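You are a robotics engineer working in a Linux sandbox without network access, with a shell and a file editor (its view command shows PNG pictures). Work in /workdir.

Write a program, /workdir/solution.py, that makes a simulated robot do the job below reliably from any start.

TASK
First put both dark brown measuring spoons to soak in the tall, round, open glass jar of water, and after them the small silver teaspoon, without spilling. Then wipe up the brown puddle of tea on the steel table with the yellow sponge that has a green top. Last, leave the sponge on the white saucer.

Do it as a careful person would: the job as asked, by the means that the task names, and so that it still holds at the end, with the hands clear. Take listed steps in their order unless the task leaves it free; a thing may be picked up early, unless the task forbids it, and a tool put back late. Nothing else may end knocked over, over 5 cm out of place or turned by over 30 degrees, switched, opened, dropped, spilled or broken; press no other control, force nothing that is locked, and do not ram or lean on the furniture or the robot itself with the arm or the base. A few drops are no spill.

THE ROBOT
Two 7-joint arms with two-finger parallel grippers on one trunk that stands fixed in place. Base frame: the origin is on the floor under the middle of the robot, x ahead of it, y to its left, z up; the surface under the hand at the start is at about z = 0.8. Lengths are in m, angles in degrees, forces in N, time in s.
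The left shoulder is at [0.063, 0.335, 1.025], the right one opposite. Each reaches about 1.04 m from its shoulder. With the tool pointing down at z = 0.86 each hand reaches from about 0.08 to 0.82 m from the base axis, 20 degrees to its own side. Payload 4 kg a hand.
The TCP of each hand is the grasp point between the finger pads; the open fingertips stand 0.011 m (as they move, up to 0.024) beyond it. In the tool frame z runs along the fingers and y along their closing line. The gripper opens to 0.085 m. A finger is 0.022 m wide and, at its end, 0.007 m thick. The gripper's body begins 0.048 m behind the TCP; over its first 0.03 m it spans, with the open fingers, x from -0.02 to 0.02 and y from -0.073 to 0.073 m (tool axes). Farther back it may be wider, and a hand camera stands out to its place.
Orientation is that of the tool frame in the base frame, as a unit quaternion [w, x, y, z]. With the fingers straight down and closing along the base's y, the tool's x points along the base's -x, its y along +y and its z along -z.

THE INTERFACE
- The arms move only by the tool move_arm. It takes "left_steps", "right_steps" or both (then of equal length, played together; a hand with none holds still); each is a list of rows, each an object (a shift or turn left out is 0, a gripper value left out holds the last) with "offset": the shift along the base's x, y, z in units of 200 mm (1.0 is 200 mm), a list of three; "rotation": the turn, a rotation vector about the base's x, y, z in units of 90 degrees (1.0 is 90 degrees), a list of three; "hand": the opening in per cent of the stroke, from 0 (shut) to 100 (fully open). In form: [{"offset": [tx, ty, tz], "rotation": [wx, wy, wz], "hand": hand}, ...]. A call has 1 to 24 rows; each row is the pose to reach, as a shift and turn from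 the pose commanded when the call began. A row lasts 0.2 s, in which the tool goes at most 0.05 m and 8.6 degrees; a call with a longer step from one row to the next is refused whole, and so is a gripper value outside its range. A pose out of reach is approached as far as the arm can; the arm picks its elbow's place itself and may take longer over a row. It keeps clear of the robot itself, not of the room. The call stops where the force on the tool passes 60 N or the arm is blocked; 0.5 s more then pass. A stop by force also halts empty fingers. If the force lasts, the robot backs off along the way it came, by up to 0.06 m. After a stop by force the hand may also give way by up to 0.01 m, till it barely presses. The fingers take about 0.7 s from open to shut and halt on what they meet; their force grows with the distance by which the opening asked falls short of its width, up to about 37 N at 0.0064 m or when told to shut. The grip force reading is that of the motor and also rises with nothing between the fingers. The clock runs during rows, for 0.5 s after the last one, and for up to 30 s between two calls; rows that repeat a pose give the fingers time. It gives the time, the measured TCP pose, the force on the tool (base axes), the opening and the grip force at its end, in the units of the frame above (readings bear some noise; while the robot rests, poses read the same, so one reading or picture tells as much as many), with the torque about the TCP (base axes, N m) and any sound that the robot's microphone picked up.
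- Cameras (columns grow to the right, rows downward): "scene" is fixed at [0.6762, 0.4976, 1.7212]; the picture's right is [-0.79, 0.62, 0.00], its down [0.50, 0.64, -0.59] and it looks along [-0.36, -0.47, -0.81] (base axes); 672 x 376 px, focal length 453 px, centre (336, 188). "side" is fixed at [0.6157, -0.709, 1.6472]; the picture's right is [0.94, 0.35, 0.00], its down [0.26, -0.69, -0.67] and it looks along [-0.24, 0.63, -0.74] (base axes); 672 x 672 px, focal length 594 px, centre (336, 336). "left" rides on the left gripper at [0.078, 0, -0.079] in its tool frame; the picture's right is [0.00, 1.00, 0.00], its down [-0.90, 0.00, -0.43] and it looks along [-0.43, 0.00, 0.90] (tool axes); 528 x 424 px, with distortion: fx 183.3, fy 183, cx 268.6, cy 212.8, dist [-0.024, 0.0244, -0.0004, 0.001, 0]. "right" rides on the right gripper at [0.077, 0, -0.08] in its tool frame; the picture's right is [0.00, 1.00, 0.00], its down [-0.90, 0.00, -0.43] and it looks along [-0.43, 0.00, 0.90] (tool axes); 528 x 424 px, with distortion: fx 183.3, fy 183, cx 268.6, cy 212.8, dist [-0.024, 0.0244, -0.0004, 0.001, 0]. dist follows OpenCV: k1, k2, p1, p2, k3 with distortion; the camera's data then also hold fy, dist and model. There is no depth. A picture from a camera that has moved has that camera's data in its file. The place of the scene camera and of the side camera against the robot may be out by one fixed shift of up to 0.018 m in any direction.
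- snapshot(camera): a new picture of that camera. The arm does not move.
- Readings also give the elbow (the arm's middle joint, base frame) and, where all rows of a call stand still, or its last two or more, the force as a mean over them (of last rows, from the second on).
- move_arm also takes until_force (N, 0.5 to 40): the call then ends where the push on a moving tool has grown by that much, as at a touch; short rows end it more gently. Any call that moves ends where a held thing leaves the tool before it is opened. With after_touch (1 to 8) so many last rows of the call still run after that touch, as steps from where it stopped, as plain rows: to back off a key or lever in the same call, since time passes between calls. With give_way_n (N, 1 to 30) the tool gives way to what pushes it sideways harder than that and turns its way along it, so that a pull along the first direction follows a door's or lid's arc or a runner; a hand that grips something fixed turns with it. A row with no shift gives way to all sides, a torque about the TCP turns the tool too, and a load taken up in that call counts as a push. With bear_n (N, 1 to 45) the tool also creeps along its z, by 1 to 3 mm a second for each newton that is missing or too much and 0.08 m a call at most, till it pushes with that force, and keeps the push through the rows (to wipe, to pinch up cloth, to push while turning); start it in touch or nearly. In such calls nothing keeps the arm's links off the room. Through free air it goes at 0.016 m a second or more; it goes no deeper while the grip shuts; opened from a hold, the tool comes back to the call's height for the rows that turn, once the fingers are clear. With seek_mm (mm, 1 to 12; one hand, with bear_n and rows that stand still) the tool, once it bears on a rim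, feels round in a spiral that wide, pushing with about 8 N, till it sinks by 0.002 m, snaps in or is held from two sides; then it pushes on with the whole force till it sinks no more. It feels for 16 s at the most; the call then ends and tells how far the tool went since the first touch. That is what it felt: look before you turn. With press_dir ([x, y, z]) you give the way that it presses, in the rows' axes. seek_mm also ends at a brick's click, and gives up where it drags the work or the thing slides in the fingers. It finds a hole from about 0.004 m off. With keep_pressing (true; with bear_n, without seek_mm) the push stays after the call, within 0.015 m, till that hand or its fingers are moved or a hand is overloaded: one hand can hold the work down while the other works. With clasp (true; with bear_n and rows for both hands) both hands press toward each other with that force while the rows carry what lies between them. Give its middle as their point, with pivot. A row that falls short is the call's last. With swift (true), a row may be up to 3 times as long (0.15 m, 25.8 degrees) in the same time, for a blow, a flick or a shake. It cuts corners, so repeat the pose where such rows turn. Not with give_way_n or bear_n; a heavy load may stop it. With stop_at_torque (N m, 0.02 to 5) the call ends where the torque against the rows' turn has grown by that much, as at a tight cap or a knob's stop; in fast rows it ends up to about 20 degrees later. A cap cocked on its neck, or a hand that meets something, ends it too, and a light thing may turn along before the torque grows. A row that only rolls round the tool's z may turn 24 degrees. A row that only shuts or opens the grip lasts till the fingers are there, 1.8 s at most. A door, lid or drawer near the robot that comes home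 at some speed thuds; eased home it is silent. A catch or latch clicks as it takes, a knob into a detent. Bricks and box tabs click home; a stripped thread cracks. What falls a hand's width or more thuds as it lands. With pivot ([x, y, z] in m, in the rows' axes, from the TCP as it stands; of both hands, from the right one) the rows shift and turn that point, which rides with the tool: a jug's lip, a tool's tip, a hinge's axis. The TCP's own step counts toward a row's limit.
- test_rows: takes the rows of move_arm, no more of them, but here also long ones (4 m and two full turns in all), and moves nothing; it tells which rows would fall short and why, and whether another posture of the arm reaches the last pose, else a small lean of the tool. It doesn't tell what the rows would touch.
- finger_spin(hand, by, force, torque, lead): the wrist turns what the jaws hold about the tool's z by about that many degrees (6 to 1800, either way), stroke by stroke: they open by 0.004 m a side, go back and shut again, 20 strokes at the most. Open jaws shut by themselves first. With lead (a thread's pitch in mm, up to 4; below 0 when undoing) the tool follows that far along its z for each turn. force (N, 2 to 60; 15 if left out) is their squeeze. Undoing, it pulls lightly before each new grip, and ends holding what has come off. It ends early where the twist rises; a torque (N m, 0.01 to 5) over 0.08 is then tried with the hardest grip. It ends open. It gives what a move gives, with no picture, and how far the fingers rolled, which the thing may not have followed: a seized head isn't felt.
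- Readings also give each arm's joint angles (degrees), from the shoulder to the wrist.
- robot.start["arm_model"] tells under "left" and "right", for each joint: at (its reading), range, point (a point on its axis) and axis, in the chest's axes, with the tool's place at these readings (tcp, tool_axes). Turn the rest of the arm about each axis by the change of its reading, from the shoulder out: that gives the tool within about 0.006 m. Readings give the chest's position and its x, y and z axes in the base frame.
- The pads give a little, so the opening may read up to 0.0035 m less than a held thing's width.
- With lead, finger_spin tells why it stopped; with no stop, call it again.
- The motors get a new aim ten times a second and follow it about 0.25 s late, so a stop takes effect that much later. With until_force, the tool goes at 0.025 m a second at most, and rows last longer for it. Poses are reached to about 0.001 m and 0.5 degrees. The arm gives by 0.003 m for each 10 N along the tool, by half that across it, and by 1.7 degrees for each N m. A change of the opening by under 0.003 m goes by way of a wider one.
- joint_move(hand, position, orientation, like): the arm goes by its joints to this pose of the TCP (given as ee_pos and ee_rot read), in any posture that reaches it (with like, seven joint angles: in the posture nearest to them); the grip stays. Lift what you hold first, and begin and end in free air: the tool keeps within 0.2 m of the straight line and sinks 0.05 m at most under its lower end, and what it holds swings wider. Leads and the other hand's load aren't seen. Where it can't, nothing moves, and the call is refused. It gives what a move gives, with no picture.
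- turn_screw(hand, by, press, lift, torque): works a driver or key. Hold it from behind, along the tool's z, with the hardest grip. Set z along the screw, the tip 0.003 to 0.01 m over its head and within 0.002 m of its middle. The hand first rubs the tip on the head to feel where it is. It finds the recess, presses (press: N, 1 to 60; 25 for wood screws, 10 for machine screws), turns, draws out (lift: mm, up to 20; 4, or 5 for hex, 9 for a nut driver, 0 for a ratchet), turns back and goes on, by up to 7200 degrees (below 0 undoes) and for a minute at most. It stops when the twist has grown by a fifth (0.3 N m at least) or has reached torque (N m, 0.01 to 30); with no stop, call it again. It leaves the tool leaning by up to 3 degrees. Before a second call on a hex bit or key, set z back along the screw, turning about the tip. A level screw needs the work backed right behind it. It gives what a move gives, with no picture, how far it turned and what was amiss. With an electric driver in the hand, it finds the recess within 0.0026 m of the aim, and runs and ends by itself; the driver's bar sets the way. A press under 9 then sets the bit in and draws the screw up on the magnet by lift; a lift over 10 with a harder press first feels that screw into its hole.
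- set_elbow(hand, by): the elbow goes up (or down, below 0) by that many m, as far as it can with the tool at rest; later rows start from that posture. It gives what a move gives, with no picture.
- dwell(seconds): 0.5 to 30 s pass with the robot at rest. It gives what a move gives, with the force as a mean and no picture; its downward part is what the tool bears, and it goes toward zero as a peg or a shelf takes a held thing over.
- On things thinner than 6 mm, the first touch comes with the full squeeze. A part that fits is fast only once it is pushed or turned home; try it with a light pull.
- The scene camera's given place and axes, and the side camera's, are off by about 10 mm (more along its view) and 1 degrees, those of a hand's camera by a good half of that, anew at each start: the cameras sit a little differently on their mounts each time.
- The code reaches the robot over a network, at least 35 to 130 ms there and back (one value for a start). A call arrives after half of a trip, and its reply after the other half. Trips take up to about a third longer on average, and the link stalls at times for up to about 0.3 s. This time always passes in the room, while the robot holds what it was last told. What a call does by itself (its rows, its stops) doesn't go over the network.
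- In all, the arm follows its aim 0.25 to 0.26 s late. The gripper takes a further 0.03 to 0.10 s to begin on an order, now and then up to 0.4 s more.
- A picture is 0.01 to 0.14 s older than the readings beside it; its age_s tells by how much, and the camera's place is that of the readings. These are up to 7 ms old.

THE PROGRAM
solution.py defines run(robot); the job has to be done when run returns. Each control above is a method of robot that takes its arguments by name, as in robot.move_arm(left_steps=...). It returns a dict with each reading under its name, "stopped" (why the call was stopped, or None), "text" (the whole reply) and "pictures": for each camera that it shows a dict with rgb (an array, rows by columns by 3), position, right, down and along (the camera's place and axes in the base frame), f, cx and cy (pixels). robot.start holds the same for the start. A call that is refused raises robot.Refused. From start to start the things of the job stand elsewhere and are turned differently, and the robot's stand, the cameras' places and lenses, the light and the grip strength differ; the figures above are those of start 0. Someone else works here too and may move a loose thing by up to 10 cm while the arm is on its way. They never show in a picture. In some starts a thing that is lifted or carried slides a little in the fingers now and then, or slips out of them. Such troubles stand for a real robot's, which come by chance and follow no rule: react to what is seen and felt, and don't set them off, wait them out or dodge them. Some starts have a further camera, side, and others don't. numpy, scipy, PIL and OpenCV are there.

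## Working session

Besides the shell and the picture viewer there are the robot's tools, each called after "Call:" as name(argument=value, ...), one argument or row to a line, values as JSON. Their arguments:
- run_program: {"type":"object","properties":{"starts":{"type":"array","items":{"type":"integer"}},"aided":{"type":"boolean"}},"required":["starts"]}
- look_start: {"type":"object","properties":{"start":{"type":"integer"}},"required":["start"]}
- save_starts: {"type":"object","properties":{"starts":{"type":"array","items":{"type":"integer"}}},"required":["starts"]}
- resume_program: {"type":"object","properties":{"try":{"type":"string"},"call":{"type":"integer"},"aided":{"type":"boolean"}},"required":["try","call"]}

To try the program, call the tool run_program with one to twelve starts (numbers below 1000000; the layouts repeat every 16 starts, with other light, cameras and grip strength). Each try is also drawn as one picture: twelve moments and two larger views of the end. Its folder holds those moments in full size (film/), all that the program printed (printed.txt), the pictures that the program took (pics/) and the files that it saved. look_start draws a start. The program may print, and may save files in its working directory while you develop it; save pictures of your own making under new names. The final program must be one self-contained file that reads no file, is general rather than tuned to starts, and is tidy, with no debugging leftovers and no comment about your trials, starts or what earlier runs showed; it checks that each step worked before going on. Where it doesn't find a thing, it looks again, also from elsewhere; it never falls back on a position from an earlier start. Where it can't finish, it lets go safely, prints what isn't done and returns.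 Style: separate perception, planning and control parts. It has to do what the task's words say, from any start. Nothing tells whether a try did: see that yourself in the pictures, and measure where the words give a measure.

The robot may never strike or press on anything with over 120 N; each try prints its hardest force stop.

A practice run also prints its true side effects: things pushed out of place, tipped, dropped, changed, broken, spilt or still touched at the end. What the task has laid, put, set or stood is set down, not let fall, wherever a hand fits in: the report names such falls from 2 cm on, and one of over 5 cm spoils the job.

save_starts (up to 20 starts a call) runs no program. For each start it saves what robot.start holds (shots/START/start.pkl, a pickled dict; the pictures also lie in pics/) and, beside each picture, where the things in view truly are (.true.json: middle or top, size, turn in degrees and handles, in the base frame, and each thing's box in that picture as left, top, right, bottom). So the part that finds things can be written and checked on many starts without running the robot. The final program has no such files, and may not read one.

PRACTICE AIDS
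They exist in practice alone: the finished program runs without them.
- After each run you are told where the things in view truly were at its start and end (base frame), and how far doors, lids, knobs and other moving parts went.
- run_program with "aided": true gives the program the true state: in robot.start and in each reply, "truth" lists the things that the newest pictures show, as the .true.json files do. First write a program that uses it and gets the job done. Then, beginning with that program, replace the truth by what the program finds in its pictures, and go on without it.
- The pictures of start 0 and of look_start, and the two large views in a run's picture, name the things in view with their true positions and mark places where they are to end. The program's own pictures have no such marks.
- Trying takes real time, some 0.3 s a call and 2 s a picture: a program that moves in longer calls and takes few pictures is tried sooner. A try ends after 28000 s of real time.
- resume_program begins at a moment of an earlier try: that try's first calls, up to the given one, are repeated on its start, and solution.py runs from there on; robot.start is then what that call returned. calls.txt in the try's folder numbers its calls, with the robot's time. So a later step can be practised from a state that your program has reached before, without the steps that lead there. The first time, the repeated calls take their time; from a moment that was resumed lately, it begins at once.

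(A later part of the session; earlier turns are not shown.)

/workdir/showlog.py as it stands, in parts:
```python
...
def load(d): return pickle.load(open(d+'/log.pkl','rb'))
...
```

```bash
cd /workdir && cat src/d_plan.py
```

```text
# ======================================================================================
# Planning
# ======================================================================================

CLUTTER_HEIGHT, BACK_CLUTTER_HEIGHT = 0.105, 0.28
HANDLES_TOP_Z = TABLE_Z + 0.2
TILTED = False


def fingertip_z(opening):
    """How far the fingertips stand beyond the TCP."""
    return float(np.interp(opening, [0, 0.02, 0.03, 0.05, 0.07, 0.085], [0.024, 0.0237, 0.0232, 0.021, 0.0165, 0.011]))


def outline(x_low, x_high, y_half, z, spacing=0.012):
    """Points round a rectangular cross-section of the hand."""
    xs = np.linspace(x_low, x_high, 2 + int((x_high - x_low) / spacing))
    ys = np.linspace(-y_half, y_half, 2 + int(2 * y_half / spacing))
    return [(x, y, z) for x in xs for y in ys if x in (x_low, x_high) or abs(y) == y_half]


def hand_points(opening):
    """Points on the skin of the hand and the wrist, in the tool frame."""
    tip, half = fingertip_z(opening), opening / 2
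    points = []
    for back in np.linspace(0, 0.0375, 7):
        points += outline(-0.011, 0.011, half + 0.0075, tip - back, 0.03)
    for back, depth, width in ((0.042, 0.0135, half + 0.02), (0.046, 0.0135, half + 0.028), (0.051, 0.0135, half + 0.031),
                               (0.056, 0.019, half + 0.035), (0.066, 0.019, 0.044 + 0.4 * opening),
                               (0.077, 0.019, 0.054 + 0.3 * opening), (0.088, 0.02, 0.063 + 0.2 * opening)):
        points += outline(-depth, depth, width, tip - back)
    points += outline(-0.02, 0.02, 0.07, -0.075) + outline(-0.038, 0.038, 0.04, -0.075, 0.02)
    for z in (-0.087, -0.105, -0.125):
        points += outline(-0.057, 0.102, 0.025, z, 0.02) + outline(-0.03, 0.03, 0.045, z, 0.02)
    for z in (-0.14, -0.175):
        points += outline(-0.04, 0.083, 0.05, z, 0.025)
    for z in np.arange(-0.2, -0.37, -0.04):
        points += [(*(0.047 * heading(angle)), z) for angle in range(0, 360, 45)]
    return np.array(points)


def placed(poses, points):
    """Points fixed to the tool, at each of the poses."""
    poses = np.atleast_2d(poses)
    return points @ np.swapaxes(tool_axes(poses), 1, 2) + poses[:, None, :3]


def segment_distance(points, a, b):
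    along = np.clip((points - a) @ (b - a) / max((b - a) @ (b - a), 1e-12), 0, 1)
    return np.linalg.norm(points - a - along[..., None] * (b - a), axis=-1)


def block_distance(sideways, above):
    """Distance from an upright block, given those from its side and from its top."""
    return np.hypot(np.maximum(sideways, 0), np.maximum(above, 0)) + np.minimum(np.maximum(sideways, above), 0)


def jar_wall_distance(points, jar):
    middle, half = (JAR_RADIUS + JAR_INNER_RADIUS) / 2, (JAR_RADIUS - JAR_INNER_RADIUS) / 2
    return block_distance(np.abs(distance(points, jar) - middle) - half, points[..., 2] - JAR_RIM_Z)


@dataclass
class Scene:
    """What has been found on the table."""
    jar: np.ndarray = None
    spoons: list = field(default_factory=list)
    sponge: Sponge = None
    saucer: np.ndarray = None
    puddle: np.ndarray = None
    soaking: int = 0
    open_ground: list = field(default_factory=list)

    def blocks(self):
        """Each thing with its outline as a rounded segment, and the height of its top."""
        if self.jar is not None:
            yield self.jar, self.jar, self.jar, JAR_RADIUS + 0.005 * self.soaking, HANDLES_TOP_Z if self.soaking else JAR_RIM_Z
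        if self.saucer is not None:
            yield self.saucer, self.saucer, self.saucer, SAUCER_RADIUS, TABLE_Z + SAUCER_HEIGHT
        if self.sponge is not None:
            half = 0.025 * heading(self.sponge.angle)
            yield self.sponge, self.sponge.middle - half, self.sponge.middle + half, 0.035, TABLE_Z + SPONGE_HEIGHT
        for spoon in self.spoons:
            top = spoon.bowl[2] + 0.004
            yield spoon, spoon.end, spoon.bowl[:2], spoon.kind.handle_width / 2, top
            yield spoon, spoon.bowl[:2], spoon.bowl[:2], spoon.kind.bowl_width / 2, top

    def note_open_ground(self):
        """The table between the things of the job is free; beyond them anything may stand."""
        ring = heading(np.arange(0, 360, 30))
        for _, a, b, radius, _ in self.blocks():
            self.open_ground += [*(a + (radius + 0.03) * ring), *(b + (radius + 0.03) * ring)]
        if self.puddle is not None and len(self.puddle):
            self.open_ground += list(self.puddle.mean(0) + 0.1 * ring)


class Space:
    """The room that one hand may move in."""

    def __init__(self, scene, side, other_arm, handled=None):
        self.scene, self.side, self.other_arm = scene, side, other_arm
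        self.blocks = [block[1:] for block in scene.blocks() if block[0] is not handled]
        self.blocks += [(np.zeros(2), np.zeros(2), 0.04, 2.0)]
        self.blocks += [(shoulder(s)[:2], shoulder(s)[:2], 0.06, 1.1) for s in MIRROR]
        ground = np.array(scene.open_ground + [np.array([x, y]) for x in (-0.3, 0.2) for y in (-0.45, 0.45)])
        self.ground_edges, self.back_x = ConvexHull(ground).equations, ground[:, 0].max()

    def gap_to_things(self, points):
        gaps = [block_distance(segment_distance(points[..., :2], a, b) - radius, points[..., 2] - top).min()
                for a, b, radius, top in self.blocks]
        gaps += [segment_distance(points, a, b).min() - 0.1 for a, b in itertools.pairwise(self.other_arm)]
        return min(gaps)

    def gap_to_clutter(self, points):
        inside = -(points[..., :2] @ self.ground_edges[:, :2].T + self.ground_edges[:, 2]).max(-1)
        height = points[..., 2] - TABLE_Z
        return min(block_distance(inside, height - CLUTTER_HEIGHT).min(),
                   block_distance(self.back_x + 0.05 - points[..., 0], height - BACK_CLUTTER_HEIGHT).min())

    def gap(self, poses, body):
        points = placed(poses, body)
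        return min(self.gap_to_things(points), self.gap_to_clutter(points), points[..., 2].min() - TABLE_Z)

    def route(self, start, goal, body, wanted_gap=0.02):
        """Waypoints from start to goal that keep clear and within the joints' ranges, or None."""
        if joint_margin(self.side, goal) < -2:
            return None
        least_margin = min(0.0, joint_margin(self.side, start) - 2, joint_margin(self.side, goal) - 2)
        least_gap = min(wanted_gap, self.gap(start, body) - 0.002, self.gap(goal, body) - 0.002)
        for waypoints in route_shapes(start, goal):
            path = sample_path([start, *waypoints])
            if (joint_margin(self.side, path) >= least_margin and self.gap(path[::4], body) >= least_gap
                    and self.gap(path, body) >= least_gap):
                return waypoints
        return None


def route_shapes(start, goal):
    """Ways from one pose to another, the plainest and lowest first."""
    yield [goal]
    for height in TABLE_Z + np.array([0.08, 0.14, 0.21, 0.27, 0.33, 0.4]):
        if height < min(start[2], goal[2]) - 0.06:
            continue
        up, over = at_height(start, max(height, start[2])), at_height(goal, max(height, goal[2]))
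        yield [up, over, goal]
        for shift, yaw, tilt in ((0.5, 1, 0), (0.5, 0, 1), (0.5, 0.5, 0), (0.5, 0.5, 1), (1, 1, 0), (0, 0, 1), (0, 1, 0), (1, 0, 1)):
            yield [up, up + (over - up) * [shift, shift, tilt, yaw, tilt, tilt], over, goal]
        yield [up, *np.array([[*pose[:2], height, pose[3], 0, 0] for pose in (up, over)]), over, goal]
    up, over = (at_height(pose, max(pose[2], TABLE_Z + 0.14)) for pose in (start, goal))
    random = np.random.default_rng(0)
    for spread in np.linspace(0.3, 1.0, 150):
        detour = up + (over - up) * random.random(6) + spread * random.normal(size=6) * [0.1, 0.1, 0.06, 25, 15, 0]
        yield [up, detour, over, goal]


def yaw_turns(side, yaw):
    """The unwrapped values of a yaw that this arm's wrist may take."""
    first = yaw % 360 - 360 * (side == "right")
    return [value for value in (first - 360, first, first + 360) if -90 < -MIRROR[side] * value < 450]


def arm_line(side, pose):
    """Shoulder, elbow, wrist and TCP."""
    swing, lift = joint_angles(side, pose)[0, :2]
    elbow = shoulder(side) + turn(2, MIRROR[side] * swing) @ turn(1, lift) @ [0, 0, UPPER_ARM]
    return np.array([shoulder(side), elbow, pose[:3] - WRIST_TO_TCP * tool_axes(pose)[:, 2], pose[:3]])


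def way_to_look(space, start, body, targets, spots, liked_yaw=None):
    """The way to a pose with the camera at one of the spots (best first) and the targets in clear view."""
    yaws, pitches = np.meshgrid(-MIRROR[space.side] * np.arange(-30, 391, 15), [0, -12, 12, -25, 25, -38, 38, 50])
    poses = np.zeros((yaws.size, 6))
    poses[:, 3], poses[:, 4] = yaws.ravel(), pitches.ravel()
    axes = tool_axes(poses)
    turning = np.abs(poses[:, 3] - (start[3] if liked_yaw is None else liked_yaw)) / 90 + np.abs(poses[:, 4]) / 30
    options = []
    for rank, spot in enumerate(spots):
        x, y, z = np.moveaxis((np.asarray(targets) - spot) @ axes, -1, 0)
        in_view = ((x < 0.36 * z) & (x > -0.55 * z) & (np.abs(y) < 0.9 * z)).all(1)
        poses[:, :3] = spot - axes @ CAMERA_IN_TOOL
        margins = joint_margins(space.side, poses)
        costs = rank / 2 + turning + np.maximum(15 - margins, 0) / 8
        options += [(costs[i], poses[i].copy()) for i in np.flatnonzero(in_view & (margins > 2))]
    options.sort(key=lambda option: option[0])
    free = (pose for _, pose in options if space.gap(pose, body) > 0.025)
    return next(filter(None, (space.route(start, pose, body) for pose in itertools.islice(free, 12))), None)


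@dataclass
class Hold:
    """A spoon in the fingers: the end of its handle and the middle of its bowl, in the tool frame."""
    kind: SpoonKind
    end: np.ndarray
    bowl: np.ndarray

    @property
    def angle(self):
        """From the fingers' direction toward the camera's side."""
        x, _, z = self.bowl - self.end
        return np.degrees(np.arctan2(x, z))

    def points(self):
        along = (self.bowl - self.end) / np.linalg.norm(self.bowl - self.end)
        rim = [self.bowl + c * along * self.kind.bowl_length / 2 + [0, s * self.kind.bowl_width / 2, 0]
               for c, s in heading(np.arange(0, 360, 45))]
        return np.vstack([np.linspace(self.end, self.bowl, 8), rim])


@dataclass
class Grasp:
    """The pose with the fingertips just on the table, and the fingers' opening on the way down."""
    pose: np.ndarray
    opening: float

    def above(self, height):
        return shifted(self.pose, dz=height)

    def hold(self, spoon):
        axes = tool_axes(self.pose)
        end, bowl = ((point - self.pose[:3]) @ axes for point in (spoon.point(0, 0.0015), spoon.bowl))
        return Hold(spoon.kind, end * [1, 0, 1], bowl * [1, 0, 1])


def spoon_grasp(spoon, along, yaw, pitch=0.0, roll=0.0):
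    """Fingers on both edges of the handle; a tilted hand stands on the corners of its pads."""
    opening = spoon.kind.handle_width + 0.016
    corner = np.array([0.011 * np.sign(pitch), 0, fingertip_z(opening)])
    lift = abs(np.sin(np.radians(roll))) * (opening / 2 + 0.0075)
    return Grasp(pose_placing(corner, spoon.point(along, lift), yaw, pitch, roll), opening)


def rate_grasp(space, grasp):
    """Higher is better; None if the hand can't get down there."""
    descent = np.array([grasp.above(height) for height in (0.06, 0.03, 0.0)])
    margin = joint_margin(space.side, descent)
    if margin < -2:
        return None
    points = placed(descent, hand_points(grasp.opening))
    to_things, to_clutter = space.gap_to_things(points), space.gap_to_clutter(points)
    if to_things < 0.005:
        return None
    return min(margin, 10) / 10 + min(to_things, 0.02) / 0.01 + min(to_clutter, 0) / 0.015


def best_grasp(space, options):
    """The best of (grasp, penalty) pairs, or None."""
    rated = [(rating - penalty, grasp) for grasp, penalty in options if (rating := rate_grasp(space, grasp)) is not None]
    return max(rated, key=lambda entry: entry[0])[1] if rated else None


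def soaking_grasp(space, spoon):
    """A grasp with which the spoon can be lowered into the jar, bowl first."""
    if spoon.kind is MEASURING_SPOON:
        return best_grasp(space, [(spoon_grasp(spoon, 0.013, yaw), penalty)
                                  for flip, penalty in ((180, 0), (0, 3))
                                  for yaw in yaw_turns(space.side, spoon.angle + flip)])
    if not TILTED:
        return best_grasp(space, [(spoon_grasp(spoon, 0.042, yaw), penalty)
                                  for flip, penalty in ((180, 0), (0, 1))
                                  for yaw in yaw_turns(space.side, spoon.angle + flip)])
    options = [(spoon_grasp(spoon, 0.032, yaw, pitch), (pitch + 52) / 10)
               for pitch in (-52, -46) for yaw in yaw_turns(space.side, spoon.angle + 180)]
    return best_grasp(space, [(grasp, penalty) for grasp, penalty in options
                              if space.gap_to_clutter(placed(grasp.pose, hand_points(grasp.opening))) > 0])


def shifting_grasp(space, spoon):
    """An upright grasp near the spoon's middle, to lay it somewhere better."""
    return best_grasp(space, [(spoon_grasp(spoon, share * spoon.kind.length, yaw, 0, roll), abs(roll) / 20 + extra)
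                              for share, extra in ((0.47, 0), (0.58, 0.5)) for roll in (0, -12, 12)
                              for flip in (180, 0) for yaw in yaw_turns(space.side, spoon.angle + flip)])


def better_place(space, spoon, grasp):
    """The pose at which to lay the held spoon down so that it can be grasped for soaking."""
    ground = np.array(space.scene.open_ground)
    front = min(block[1][0] for block in space.scene.blocks())
    options = []
    for x, y, angle in itertools.product(np.arange(front + 0.1, space.back_x - 0.1, 0.04),
                                         np.arange(ground[:, 1].min(), ground[:, 1].max(), 0.05), range(0, 360, 20)):
        moved = Spoon(spoon.kind, np.array([x, y]) - spoon.kind.length / 2 * heading(angle), angle)
        for yaw in yaw_turns(space.side, grasp.pose[3] + angle - spoon.angle):
            offset = (turn(2, angle - spoon.angle) @ (grasp.pose[:3] - spoon.point(0)))
            pose = np.array([*(moved.point(0) + offset), yaw, *grasp.pose[4:]])
            options.append((distance(moved.middle, spoon.middle) + abs(yaw - grasp.pose[3]) / 1000, pose, moved))
    body = hand_points(grasp.opening)
    puddle = space.scene.puddle
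    for _, pose, moved in sorted(options, key=lambda option: option[0]):
        spoon_points = np.linspace(moved.point(0), moved.point(spoon.kind.length), 6)
        if (joint_margin(space.side, pose) < 8 or space.gap_to_things(spoon_points) < 0.05
                or space.gap_to_clutter(spoon_points) < 0.04
                or (puddle is not None and len(puddle) and distance(spoon_points[:, None], puddle).min() < 0.05)):
            continue
        next_grasp = soaking_grasp(space, moved)
        if (next_grasp and rate_grasp(space, next_grasp) > 2.9 and space.gap_to_things(placed(pose, body)) > 0.02
                and joint_margin(space.side, next_grasp.pose) > 12):
            return pose, moved
    return None


@dataclass
class Dip:
    """Poses of lowering a spoon into the jar: short of it, over its mouth, bowl inside, and at the release."""
    near: np.ndarray
    over: np.ndarray
    inside: np.ndarray
    release: np.ndarray

    @property
    def heading(self):
        return bearing(self.over - self.near)

    def turned(self, yaw, jar):
        """The same dip, turned about the origin and then shifted to the jar."""
        return Dip(*(np.array([*(turn(2, yaw) @ pose[:3] + [*jar, 0]), pose[3] + yaw, *pose[4:]])
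                     for pose in (self.near, self.over, self.inside, self.release)))


def dip_poses(hold, jar, yaw, lean, bowl_at, sideways_lean, opening):
    """Lowers the spoon as far as the hand fits.

    bowl_at is (ahead, aside) of the jar's middle; the handle leans ahead, away from the hand.
    """
    facing = np.sign(hold.angle)
    pitch, ahead = hold.angle - facing * lean, facing * heading(yaw)
    spot = jar + bowl_at[0] * ahead + bowl_at[1] * heading(yaw + 90)
    on_floor = pose_placing(hold.bowl, [*spot, JAR_FLOOR_Z + hold.kind.bowl_length / 2], yaw, pitch, sideways_lean)
    lifts = np.arange(0, 0.12, 0.001)
    poses = on_floor + lifts[:, None] * np.eye(6)[2]
    too_near = jar_wall_distance(placed(poses, hand_points(opening)), jar).min(1) < 0.0055
    release = poses[min(np.flatnonzero(too_near).max(initial=-1) + 1, len(poses) - 1)]
    mouth = jar + 0.4 * (spot - jar) - 0.006 * ahead
    over, inside = (pose_placing(hold.bowl, [*mouth, z], yaw, pitch, sideways_lean)
                    for z in (HANDLES_TOP_Z + 0.04, max(JAR_RIM_Z - 0.05, placed(release, hold.bowl[None])[0, 0, 2] + 0.05)))
    return Dip(shifted(over, *(-0.08 * ahead)), over, inside, release)


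def plan_dip(hold, jar, yaw, place_in_jar):
    """The measuring spoons stand side by side at the far wall; the teaspoon goes in before them."""
    opening = hold.kind.handle_width + 0.008
    if hold.kind is MEASURING_SPOON:
        aside = 1 if place_in_jar % 2 else -1
        return dip_poses(hold, jar, yaw, 9, (0.007, 0.0195 * aside), 3 * aside, opening)
    dips = [dip_poses(hold, jar, yaw, lean, (ahead, 0), 0, opening)
            for lean in (10, 14, 18) for ahead in (-0.024, -0.02, -0.016)]
    return min(dips, key=lambda dip: placed(dip.release, hold.bowl[None])[0, 0, 2])


def best_dip(space, hold, place_in_jar, earlier_heading):
    """The hand comes from the arm's own side, and the same way for each spoon."""
    body = hand_points(hold.kind.handle_width)
    liked = bearing(space.scene.jar - shoulder(space.side)[:2]) - 40 if earlier_heading is None else earlier_heading
    rated = []
    dip_at_zero = plan_dip(hold, np.zeros(2), 0, place_in_jar)
    for yaw in range(-80, 440, 5):
        dip = dip_at_zero.turned(yaw, space.scene.jar)
        margin = joint_margin(space.side, sample_path([dip.near, dip.over, dip.inside, dip.release]))
        if margin > 0 and (gap := space.gap(dip.release, body)) > -0.01:
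            off_course = abs(wrap(dip.heading - liked)) / (6 if earlier_heading is None else 1)
            rated.append((min(margin, 25) - off_course + 500 * min(gap - 0.01, 0), dip))
    return max(rated, key=lambda entry: entry[0])[1] if rated else None


def watching_spots(jar, dip):
    """Camera places from which both the jar and the spoon hanging over it are seen from the side."""
    return [np.array([*(jar + reach * heading(dip.heading - 90 + aside)), z])
            for aside in (0, 15, -15, 30, -30, 45, 60) for reach, z in ((0.28, 1.2), (0.34, 1.25))]


def sponge_pose(middle, yaw, pitch, bottom_z=TABLE_Z):
    """The fingertips end a little above the sponge's underside."""
    return pose_placing(np.array([0, 0, 0.021]), [*middle, bottom_z + 0.007], yaw, pitch)


def sponge_grasp(space, sponge):
    return best_grasp(space, [(Grasp(sponge_pose(sponge.middle, yaw, pitch), FULL_OPENING), abs(pitch) / 6)
                              for flip in (0, 180) for yaw in yaw_turns(space.side, sponge.angle + flip)
                              for pitch in (0, -12, 12)])


def sponge_points():
    """The outline of the held sponge, in the tool frame."""
    return np.array(outline(-SPONGE_LENGTH / 2, SPONGE_LENGTH / 2, SPONGE_WIDTH / 2, 0.026, 0.02))


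def wiping_strokes(space, puddle, start_yaw, pitch):
    """Corners of a path that takes the sponge, broadside on, over all of the puddle and back."""
    body = np.vstack([hand_points(0.05), sponge_points()])
    rated = []
    for yaw in -MIRROR[space.side] * np.arange(-30, 391, 15):
        along, across = puddle @ heading(yaw), puddle @ heading(yaw + 90)
        low, high = along.min() + 0.03, along.max() - 0.03
        lanes = np.linspace(low, high, 2 + int((high - low) / 0.055)) if high > low else [(low + high) / 2]
        ends = across.min() - 0.005, across.max() + 0.005
        corners = np.array([sponge_pose(lane * heading(yaw) + end * heading(yaw + 90), yaw, pitch)
                            for i, lane in enumerate(lanes) for end in ends[::(-1) ** i]])
        path = sample_path([shifted(corners[0], dz=0.05), *corners])
        margin = joint_margin(space.side, path)
        if margin > 0:
            points = placed(path, body)
            gap = min(space.gap_to_things(points), 0.025 + 0.3 * space.gap_to_clutter(points))
            rated.append((min(gap, 0.025) * 400 + min(margin, 15) / 5 - abs(yaw - start_yaw) / 120 - len(lanes), gap, corners))
    _, gap, corners = max(rated, key=lambda entry: entry[0], default=(0, -1, None))
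    return corners if gap > 0 else None


def saucer_pose(space, start_yaw, pitch):
    """The pose at which the held sponge lies in the middle of the saucer."""
    return best_grasp(space, [(Grasp(sponge_pose(space.scene.saucer, yaw, pitch, TABLE_Z + 0.007), FULL_OPENING),
                               abs(yaw - start_yaw) / 180) for yaw in -MIRROR[space.side] * np.arange(-30, 391, 15)])
```

```bash
cd /workdir && cat src/e_ctl.py src/x_aided.py; cat geo.py showlog.py mont.py
```

```text
# ======================================================================================
# Control
# ======================================================================================

class Setback(Exception):
    """A step did not work out; the table has to be looked at again."""


class Arm:
    """Moves one arm through poses and keeps its latest readings."""

    MAX_ROWS = 20

    def __init__(self, robot, side):
        self.robot, self.side = robot, side
        self.reply = robot.start
        self.aim = self.pose

    def reading(self, name):
        return self.reply[f"{self.side}_{name}"]

    @property
    def opening(self):
        return self.reading("opening")

    @property
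    def pose(self):
        """The measured pose."""
        w, x, y, z = self.reading("ee_rot")
        turned = Rotation.from_quat([x, y, z, w]) * Rotation.from_euler("y", 180, degrees=True)
        yaw, roll, pitch = turned.as_euler("ZXY", degrees=True)
        pose = np.array([*self.reading("ee_pos"), yaw, -pitch, roll])
        swing = bearing(pose[:3] - WRIST_TO_TCP * tool_axes(pose)[:, 2] - shoulder(self.side))
        rough = rough_yaw(self.side, MIRROR[self.side] * swing, self.reading("joint angles")[6])
        pose[3] = rough + wrap(yaw - rough)
        return pose

    @property
    def line(self):
        """Shoulder, elbow, wrist and TCP."""
        pose = self.pose
        return np.array([shoulder(self.side), self.reading("elbow"), pose[:3] - WRIST_TO_TCP * tool_axes(pose)[:, 2], pose[:3]])

    def is_at(self, pose, tolerance, turn_tolerance):
        turned = Rotation.from_matrix(tool_axes(pose) @ tool_axes(self.pose).T).magnitude()
        return np.linalg.norm(pose[:3] - self.pose[:3]) < tolerance and np.degrees(turned) < turn_tolerance

    def play(self, poses, opening=None, **options):
        """One call of move_arm. Returns why it did not get to the last pose, or None."""
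        offsets = (poses[:, :3] - self.aim[:3]) / 0.2
        turns = Rotation.from_matrix(tool_axes(poses) @ tool_axes(self.aim).T).as_rotvec(degrees=True) / 90
        rows = [{"offset": offset.tolist(), "rotation": rotation.tolist()} for offset, rotation in zip(offsets, turns)]
        if opening is not None:
            rows[0]["hand"] = stroke_percent(opening)
        self.reply = self.robot.move_arm(**{f"{self.side}_steps": rows}, **options)
        stopped = self.reply["stopped"]
        if not stopped and not self.is_at(poses[-1], 0.02 if "bear_n" in options else 0.007, 3.0):
            stopped = "the arm fell short"
        self.aim = self.pose if stopped else poses[-1].copy()
        if "bear_n" in options:
            self.aim[2] = self.pose[2]
        return stopped

    def follow(self, waypoints, step=0.04, turn_step=8.0, opening=None, **options):
        """Goes through the waypoints, easing in and out. Returns why it did not arrive, or None."""
        waypoints = np.vstack([self.aim, waypoints])
        lengths = path_lengths(waypoints, step, turn_step)
        calls = int(np.ceil(lengths[-1] / (self.MAX_ROWS - 2)))
        for begin, end in itertools.pairwise(np.linspace(0, lengths[-1], calls + 1)):
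            rows = np.arange(int(np.ceil(end - begin)) + 2)
            speed = np.minimum(np.minimum(rows + 1, rows[::-1] + 1) / 3, 1)
            poses = poses_along(waypoints, lengths, begin + (end - begin) * np.cumsum(speed) / speed.sum())
            if stopped := self.play(poses, opening, **options):
                return stopped
            opening = None
        return None

    def move(self, waypoints, **options):
        if stopped := self.follow(waypoints, **options):
            raise Setback(f"the {self.side} arm did not arrive: {stopped}")

    def touch(self, waypoints, step, force=2.5):
        """Creeps through the waypoints; True if it met something on the way."""
        stopped = self.follow(waypoints, step=step, turn_step=2.0, until_force=force)
        if stopped and "as much as was asked" not in stopped:
            raise Setback(f"the {self.side} arm did not arrive: {stopped}")
        return bool(stopped)

    def trim(self, goal):
        """Takes out what the arm is off by, at the end of a move."""
        self.aim = shifted(self.aim, *(self.pose - self.aim)[:3])
        if not self.is_at(goal, 0.001, 1.0):
            self.move(goal, step=0.01)

    def set_opening(self, opening):
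        self.reply = self.robot.move_arm(**{f"{self.side}_steps": [{"hand": stroke_percent(opening)}]})


def stroke_percent(opening):
    return float(np.clip(100 * opening / FULL_OPENING, 0, 100))

import pickle,time,traceback
LOG=[];OUT=open('dbg.txt','w')
np.set_printoptions(precision=4,suppress=True,linewidth=220)
def D(*a): print(*a,file=OUT,flush=True)
class Spy:
    def __init__(s,robot): s.r=robot; s.start=robot.start; s.Refused=robot.Refused; s.T=[]; s.t=0; s.last=robot.start
    def __getattr__(s,n):
        def f(**k):
            r=getattr(s.r,n)(**k); T=r.get('truth')
            if n=='snapshot':
                s.T=T['things'] if isinstance(T,dict) else T
                LOG.append(dict(cam=k['camera'],tag=s.tag,pic=r['pictures'][k['camera']],truth=s.T,read={a:v for a,v in s.last.items() if a not in('pictures','text','truth')}))
            else:
                s.last=r; h='left' if 'left_steps' in k or k.get('hand')=='left' else 'right'
                D(f"  {r['time']:6.1f} {h[0]} {len(k.get(h+'_steps',[]))} {[x for x in k if 'steps' not in x]} p{r[h+'_ee_pos']} q{[round(x) for x in r[h+'_joint angles']]} F{r[h+'_force']} w{r[h+'_opening']} g{r[h+'_grasp_force']} {(r['stopped'] or '')[:70]} {r.get('sound','')}")
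            return r
        return f
class Job:
    def __init__(s,robot):
        s.robot=robot; s.left,s.right=Arm(robot,'left'),Arm(robot,'right'); s.scene=Scene(); s.heading=None
    def snap(s,c,tag):
        s.robot.tag=tag; s.robot.snapshot(camera=c); return s.robot.T
    def truth(s,tag,names=('spoon','jar')):
        T=s.snap('side' if 'side' in s.robot.start['pictures'] else 'scene',tag)
        D(tag,len(LOG)-1,[(t['name'][:5],t['centre'],t.get('yaw'),t.get('tilt')) for t in T if any(n in t['name'] for n in names)]); return T
    def update(s,T):
        if getattr(s,"frozen",0): return
        sc=s.scene
        for t in T:
            c=np.array(t['centre'][:2])
            if 'spoon' in t['name'] and t['centre'][2]<0.83:
                kind=TEASPOON if 'tea' in t['name'] else MEASURING_SPOON
                n=Spoon(kind,c-(0.07 if kind is TEASPOON else 0.094)*heading(t['yaw']),t['yaw'])
                old=[x for x in sc.spoons if x.kind is kind and (kind is TEASPOON or distance(x.middle,n.middle)<0.03)]
                if old: old[0].end,old[0].angle=n.end,n.angle
                else: sc.spoons.append(n)
            if 'jar' in t['name']: sc.jar=c
            if t['name']=='saucer': sc.saucer=c
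            if t['name']=='sponge':
                k=np.array(t['corners'])[:,:2]; e=max([k[1]-k[0],k[2]-k[1]],key=np.linalg.norm); sc.sponge=Sponge(c,float(bearing(e)))
    def space(s,arm,handled=None): return Space(s.scene,arm.side,(s.right if arm is s.left else s.left).line,handled)
    def travel(s,arm,goal,body=None,handled=None,**k):
        body=hand_points(arm.opening) if body is None else body
        way=s.space(arm,handled).route(arm.aim,goal,body)
        if way is None: raise Setback('no way')
        arm.move(way,**k)
    def look(s,arm,targets,spots,tag,liked_yaw=None,body=None,**k):
        way=way_to_look(s.space(arm),arm.aim,hand_points(arm.opening) if body is None else body,targets,spots,liked_yaw)
        if way is None: raise Setback('no look '+tag)
        D('look',tag,way[-1]); arm.move(way,**k); return s.snap(arm.side,tag)
    def park(s,arm):
        s.travel(arm,np.array([0.36,-0.40*MIRROR[arm.side],1.12,np.clip(-MIRROR[arm.side]*arm.aim[3],70,290)*-MIRROR[arm.side],0,0]))
    def pinch(s,spoon,grasp):
        L=s.left
        s.travel(L,grasp.above(0.04),handled=spoon,opening=grasp.opening); L.trim(grasp.above(0.04))
        L.touch(grasp.above(0.005),0.005); hit=L.touch(grasp.above(-0.005),0.001); D('touch',hit,L.pose-grasp.pose)
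        T=s.snap('left','touch'); before=spoon.end.copy(); s.update(T)
        if distance(before,spoon.end)>0.003: L.move(shifted(L.aim,dz=0.05)); raise Setback('moved')
        L.move(shifted(L.aim,dz=0.0012),step=0.002); D('lifted',L.pose-grasp.pose)
        L.set_opening(0); hold=grasp.hold(spoon)
        L.move(shifted(L.aim,dz=0.05),step=0.015); s.snap('left','held')
        if L.opening<0.003: raise Setback('missed')
        s.scene.spoons=[x for x in s.scene.spoons if x is not spoon]; s.inhand(hold,s.robot.T)
        return hold
    def inhand(s,hold,T):
        p=s.left.pose; c=[t for t in T if t['name']==hold.kind.name]
        if c:
            t=min(c,key=lambda t:np.linalg.norm(t['centre']-p[:3])); D('inhand',(t['centre']-p[:3])@tool_axes(p),t['tilt'],p[3:])
    def soak(s,kind):
        L,R,sc=s.left,s.right,s.scene
        spoon=min((x for x in sc.spoons if x.kind is kind),key=lambda x:-x.middle[1])
        s.update(s.look(L,[spoon.point(0),spoon.point(kind.length)],[np.array([*(spoon.middle+d*heading(spoon.angle)),TABLE_Z+h]) for h in(0.24,0.3) for d in (0.02,0,-0.02)],'spoon',spoon.angle%360+180-360*(spoon.angle%360>180),opening=kind.handle_width+0.016))
        grasp=soaking_grasp(s.space(L,spoon),spoon)
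        if grasp is None:
            grasp=shifting_grasp(s.space(L,spoon),spoon); pose,moved=better_place(s.space(L,spoon),spoon,grasp); D('shift',grasp,pose)
            hold=s.pinch(spoon,grasp)
            s.travel(L,shifted(pose,dz=0.04),np.vstack([hand_points(0.01),hold.points()]),step=0.03,turn_step=7)
            L.touch(shifted(pose,dz=0.005),0.005); L.touch(shifted(pose,dz=-0.005),0.001); L.move(shifted(L.aim,dz=0.0012),step=0.002); L.set_opening(grasp.opening); L.move(shifted(L.aim,dz=0.05))
            sc.spoons.append(moved); return False
        D('grasp',grasp); hold=s.pinch(spoon,grasp)
        dip=best_dip(s.space(L,sc.jar),hold,sc.soaking,s.heading); D('dip',dip); s.heading=dip.heading if s.heading is None else s.heading
        s.travel(L,dip.near,np.vstack([hand_points(0.02),hold.points()]),step=0.03,turn_step=7); L.move(dip.over,step=0.02); L.trim(dip.over)
        try:
            T=s.look(R,[[*sc.jar,TABLE_Z],[*sc.jar,1.07]],watching_spots(sc.jar,dip),'watch'); s.inhand(hold,T)
        except Setback as e: D(e)
        s.snap('left','over')
        hit=L.touch([dip.inside,dip.release],0.005); D('dip hit',hit,L.pose-dip.release); s.inhand(hold,s.snap('right','watch2')); s.truth('down')
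        L.set_opening(L.opening+0.009); s.truth('released')
        back=0.03*heading(dip.heading)
        L.move([shifted(L.aim,*(-0.3*back),0.01),shifted(L.aim,*(-back),0.05),shifted(L.aim,*(-3*back),0.09)],step=0.02); s.truth('left it'); s.snap('right','watch3')
        sc.soaking+=1; s.park(R); s.lookjar(); return True
    def lookjar(s):
        J=s.scene.jar; d=heading(bearing(J-shoulder('left')[:2]))
        s.update(s.look(s.left,[[*J,JAR_RIM_Z],[*J,TABLE_Z]],[np.array([*(J-b*d),z]) for b in(0,0.03,0.06) for z in(1.16,1.2)],'jar',180))
    def tries(s,f,*a):
        for i in range(5):
            try:
                if f(*a): return
            except Setback as e:
                D('SETBACK',e); print('setback',e)
                s.left.follow(shifted(s.left.aim,dz=0.03)); s.left.set_opening(0.04); s.update(s.truth('after setback'))
    def do(s):
        for c,p in s.robot.start['pictures'].items():
            LOG.append(dict(cam=c,tag='start',pic=p,read={k:v for k,v in s.robot.start.items() if k not in('pictures','text','truth')}))
        T=s.robot.start['truth']; s.update(T['things'] if isinstance(T,dict) else T)
        s.scene.puddle=np.array([[0.63,-0.13]]); s.scene.note_open_ground()
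        s.frozen=type(s.robot.r).__name__=="Fake"; s.park(s.right); s.lookjar()
        for kind in(MEASURING_SPOON,MEASURING_SPOON,TEASPOON): s.tries(s.soak,kind)
        s.truth('end')
def run(robot):
    try: Job(Spy(robot)).do()
    except Exception: D(traceback.format_exc()); print('EXC')
    pickle.dump(LOG,open('log.pkl','wb'))
import numpy as np,cv2
from base import *
def proj(pic,P):
    P=np.asarray(P,float)-pic['position']
    z=P@pic['along']; x=P@pic['right']/z; y=P@pic['down']/z
    if 'dist' in pic:
        k1,k2,p1,p2,k3=pic['dist']; r2=x*x+y*y; g=1+r2*(k1+r2*(k2+r2*k3))
        x,y=x*g+2*p1*x*y+p2*(r2+2*x*x), y*g+p1*(r2+2*y*y)+2*p2*x*y
    return np.stack([pic['f']*x+pic['cx'],pic.get('fy',pic['f'])*y+pic['cy']],-1)
def plane(pic,o,u,v,ur,vr,res,g=0.6,grid=0.02):
    a=np.arange(ur[0],ur[1],res);b=np.arange(vr[0],vr[1],res)
    A,B=np.meshgrid(a,b); P=o+A[...,None]*u+B[...,None]*v
    q=proj(pic,P).astype(np.float32)
    im=cv2.remap(pic['rgb'][...,::-1].copy(),q[...,0],q[...,1],cv2.INTER_CUBIC)
    im=np.clip(255*(im/255.)**g,0,255).astype(np.uint8)
    if grid:
        ov=im.copy()
        for t in np.arange(np.ceil(ur[0]/grid)*grid,ur[1],grid):
            c=int(round((t-ur[0])/res)); cv2.line(ov,(c,0),(c,im.shape[0]),(0,0,255) if abs(t)<1e-6 else (0,255,255),1); cv2.putText(im,f'{t*100:.0f}',(c+1,im.shape[0]-4),0,0.35,(0,255,0),1);cv2.putText(ov,f'{t*100:.0f}',(c+1,im.shape[0]-4),0,0.35,(0,255,0),1)
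        for t in np.arange(np.ceil(vr[0]/grid)*grid,vr[1],grid):
            c=int(round((t-vr[0])/res)); cv2.line(ov,(0,c),(im.shape[1],c),(0,0,255) if abs(t)<1e-6 else (0,255,255),1); cv2.putText(im,f'{t*100:.0f}',(1,c-2),0,0.35,(0,255,0),1);cv2.putText(ov,f'{t*100:.0f}',(1,c-2),0,0.35,(0,255,0),1)
        im=cv2.addWeighted(im,0.75,ov,0.25,0)
    return im
import sys,pickle
from mont import *
def load(d): return pickle.load(open(d+'/log.pkl','rb'))
def bgr(e,g=0.7):
    a=e['pic']['rgb'][...,::-1]
    return np.clip(255*(a/255.)**g,0,255).astype(np.uint8)
if __name__=='__main__':
    L=load(sys.argv[1]); idx=[int(x) for x in sys.argv[4:]] or range(len(L))
    cv2.imwrite('v/a.png',montage([bgr(L[i]) for i in idx],int(sys.argv[2]),float(sys.argv[3]),[f"{i} {L[i]['cam']} {L[i]['tag']}" for i in idx]))
import sys,cv2,numpy as np
def montage(files,cols,scale=1.0,labels=None):
    ims=[cv2.imread(f) if isinstance(f,str) else f for f in files]
    ims=[cv2.resize(i,None,fx=scale,fy=scale,interpolation=cv2.INTER_CUBIC if scale>1 else cv2.INTER_AREA) for i in ims]
    h=max(i.shape[0] for i in ims);w=max(i.shape[1] for i in ims)
    rows=(len(ims)+cols-1)//cols
    M=np.zeros((rows*h,cols*w,3),np.uint8)
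    for k,i in enumerate(ims):
        if i.ndim==2:i=cv2.cvtColor(i,cv2.COLOR_GRAY2BGR)
        i=i.copy()
        if labels: cv2.putText(i,str(labels[k]),(4,16),0,0.55,(0,255,255),1)
        M[k//cols*h:k//cols*h+i.shape[0],k%cols*w:k%cols*w+i.shape[1]]=i
    return M
```

```bash
cd /workdir && ls runs && python showlog.py runs/007_start0 4 0.75 0 1 2 3 4 5 6 7 8 9 10 12 13 14 15 && cat src/x_collect.py && cat shots/0/pics/000_left.true.json | head -60; python -c "
from showlog import *
L=load('runs/007_start0')
for i,e in enumerate(L): print(i,e['cam'],e['tag'],e['pic']['rgb'].shape)
print(L[5]['truth'])
"
```

```text
002_start0
003_start0
004_start7
005_start3
006_start3
007_start0
007_start1
007_start10
007_start11
007_start2
007_start3
007_start4
007_start5
007_start6
007_start7
007_start8
007_start9
008_start0
008_start1
008_start14
008_start7
import pickle,time
def run(robot):
    t0=time.time()
    L,R=Arm(robot,'left'),Arm(robot,'right'); log=[]
    def snap(c,tag,a):
        r=robot.snapshot(camera=c); T=r['truth']; T=T['things'] if isinstance(T,dict) else T
        log.append(dict(cam=c,tag=tag,pic=r['pictures'][c],truth=T,read={k:v for k,v in a.reply.items() if k not in('pictures','text','truth')}))
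        return T
    def go(a,w,**k):
        w=np.atleast_2d(np.array(w,float)); m=joint_margin(a.side,sample_path(np.vstack([a.pose,w])))
        s=a.follow(w,**k); print(a.side,np.round(w[-1],3),'m',round(m),s,np.round(a.pose-w[-1],4),a.reading('joint angles'),np.round(joint_angles(a.side,w[-1])[0]),a.reply['time'],round(time.time()-t0))
    for c,p in robot.start['pictures'].items():
        log.append(dict(cam=c,tag='start',pic=p,read={k:v for k,v in robot.start.items() if k not in('pictures','text','truth')}))
    seen={}
    def note(T):
        for t in T: seen[(t['name'],round(t['centre'][1],2) if 'meas' in t['name'] else 0)]=t
    go(R,[0.45,-0.22,1.12,-60,0,0]); note(snap('right','s',R))
    go(R,[0.58,-0.10,1.10,-180,-10,0]); note(snap('right','s',R))
    go(R,[0.40,-0.36,1.10,-180,0,0]); note(snap('right','s',R))
    go(L,[0.45,0.25,1.12,60,0,0]); note(snap('left','s',L))
    go(L,[0.60,0.22,1.10,180,-10,0]); note(snap('left','s',L))
    go(L,[0.38,0.42,1.10,180,0,0]); note(snap('left','s',L))
    go(L,[0.36,0.12,1.10,180,0,0]); note(snap('left','s',L))
    note(snap('scene','s',L))
    get=lambda n:[t for k,t in seen.items() if n in k[0]][0]
    J=get('jar')['centre']; az=float(bearing(np.array(J)-shoulder('left')))
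    for d,pt in((0.32,-15),(0.30,-28)):
        go(L,pose_placing(CAMERA_IN_TOOL+[0,0,d],[J[0],J[1],0.86],az+180,pt)); snap('left','jar',L)
    t=get('teaspoon'); c=np.array(t['centre'])
    p=pose_placing(CAMERA_IN_TOOL+[0,0,0.19],[c[0],c[1],0.8],180,0)
    go(L,[at_height(L.pose,1.08),at_height(p,1.08),p]); snap('left','tea',L)
    go(L,[at_height(L.pose,1.0)]); snap('left','tea',L)
    print(robot.test_rows(left_steps=[dict(offset=[0,0,0.2],rotation=[0,0,1.9]),dict(offset=[0,0,0.2],rotation=[0,0,2.5]),dict(offset=[3,0,0.2],rotation=[0,0,0])]))
    pickle.dump(log,open('log.pkl','wb'))
{"time_s": 0.0, "things": [{"name": "measuring spoon", "centre": [0.372, 0.199, 0.803], "size": [0.19, 0.039, 0.022], "yaw": 0.0, "tilt": 6, "foot_top_z": [0.782, 0.824], "box": [274, 133, 289, 205]}, {"name": "glass storage jar", "centre": [0.686, 0.18, 0.882], "size": [0.1, 0.1, 0.164], "yaw": -151.0, "tilt": 0, "foot_top_z": [0.8, 0.964], "box": [255, 249, 293, 313]}, {"name": "measuring spoon", "centre": [0.369, 0.128, 0.803], "size": [0.19, 0.039, 0.022], "yaw": 0.0, "tilt": 6, "foot_top_z": [0.782, 0.824], "box": [249, 131, 263, 203]}, {"name": "teaspoon", "centre": [0.321, 0.294, 0.807], "size": [0.14, 0.029, 0.014], "yaw": 62.0, "tilt": 0, "foot_top_z": [0.8, 0.814], "handles": [[0.312, 0.277, 0.807]], "box": [296, 137, 342, 167]}, {"name": "sponge", "centre": [0.298, -0.138, 0.816], "corners": [[0.335, -0.098, 0.803], [0.275, -0.089, 0.803], [0.261, -0.178, 0.829], [0.321, -0.187, 0.803]], "top_z": 0.832, "box": [124, 123, 172, 157]}, {"name": "saucer", "centre": [0.382, -0.373, 0.81], "size": [0.15, 0.148, 0.02], "yaw": -66.0, "tilt": 0, "foot_top_z": [0.8, 0.82], "box": [28, 140, 99, 199]}]}0 scene start (376, 672, 3)
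1 right start (424, 528, 3)
2 left start (424, 528, 3)
3 side start (672, 672, 3)
4 right s (424, 528, 3)
5 right s (424, 528, 3)
6 right s (424, 528, 3)
7 left s (424, 528, 3)
8 left s (424, 528, 3)
9 left s (424, 528, 3)
10 left s (424, 528, 3)
11 scene s (376, 672, 3)
12 left jar (424, 528, 3)
13 left jar (424, 528, 3)
14 left tea (424, 528, 3)
15 left tea (424, 528, 3)
[{'name': 'measuring spoon', 'centre': [0.372, 0.199, 0.803], 'size': [0.19, 0.039, 0.022], 'yaw': 0.0, 'tilt': 6, 'foot_top_z': [0.782, 0.824]}, {'name': 'glass storage jar', 'centre': [0.686, 0.18, 0.882], 'size': [0.1, 0.1, 0.164], 'yaw': -151.0, 'tilt': 0, 'foot_top_z': [0.8, 0.964]}, {'name': 'measuring spoon', 'centre': [0.369, 0.128, 0.803], 'size': [0.19, 0.039, 0.022], 'yaw': 0.0, 'tilt': 6, 'foot_top_z': [0.782, 0.824]}, {'name': 'teaspoon', 'centre': [0.321, 0.294, 0.807], 'size': [0.14, 0.029, 0.014], 'yaw': 62.0, 'tilt': 0, 'foot_top_z': [0.8, 0.814], 'handles': [[0.312, 0.277, 0.807]]}, {'name': 'sponge', 'centre': [0.298, -0.138, 0.816], 'corners': [[0.335, -0.098, 0.803], [0.275, -0.089, 0.803], [0.261, -0.178, 0.829], [0.321, -0.187, 0.803]], 'top_z': 0.832}, {'name': 'saucer', 'centre': [0.382, -0.373, 0.81], 'size': [0.15, 0.148, 0.02], 'yaw': -66.0, 'tilt': 0, 'foot_top_z': [0.8, 0.82]}, {'name': 'tea cup', 'centre': [0.862, -0.014, 0.862], 'size': [0.075, 0.075, 0.069], 'yaw': -90.0, 'tilt': 0, 'foot_top_z': [0.827, 0.896]}, {'name': 'tea cup', 'centre': [0.869, -0.094, 0.838], 'size': [0.075, 0.075, 0.069], 'yaw': -81.0, 'tilt': 0, 'foot_top_z': [0.803, 0.872]}, {'name': 'tea cup', 'centre': [0.862, -0.014, 0.838], 'size': [0.075, 0.075, 0.069], 'yaw': -90.0, 'tilt': 0, 'foot_top_z': [0.803, 0.872]}, {'name': 'tea cup', 'centre': [0.88, -0.184, 0.838], 'size': [0.075, 0.075, 0.069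], 'yaw': -90.0, 'tilt': 180, 'foot_top_z': [0.803, 0.872]}, {'name': 'tea cup', 'centre': [0.797, -0.316, 0.835], 'size': [0.075, 0.075, 0.069], 'yaw': -70.0, 'tilt': 0, 'foot_top_z': [0.8, 0.869]}, {'name': 'tea cup', 'centre': [0.932, -0.259, 0.91], 'size': [0.075, 0.075, 0.069], 'yaw': -90.0, 'tilt': 180, 'foot_top_z': [0.876, 0.945]}, {'name': 'cup tub', 'centre': [0.932, -0.142, 0.854], 'size': [0.39, 0.232, 0.108], 'yaw': -84.0, 'tilt': 0, 'foot_top_z': [0.8, 0.908]}, {'name': 'tea cup', 'centre': [0.932, -0.259, 0.886], 'size': [0.075, 0.075, 0.069], 'yaw': -90.0, 'tilt': 180, 'foot_top_z': [0.851, 0.921]}]
```

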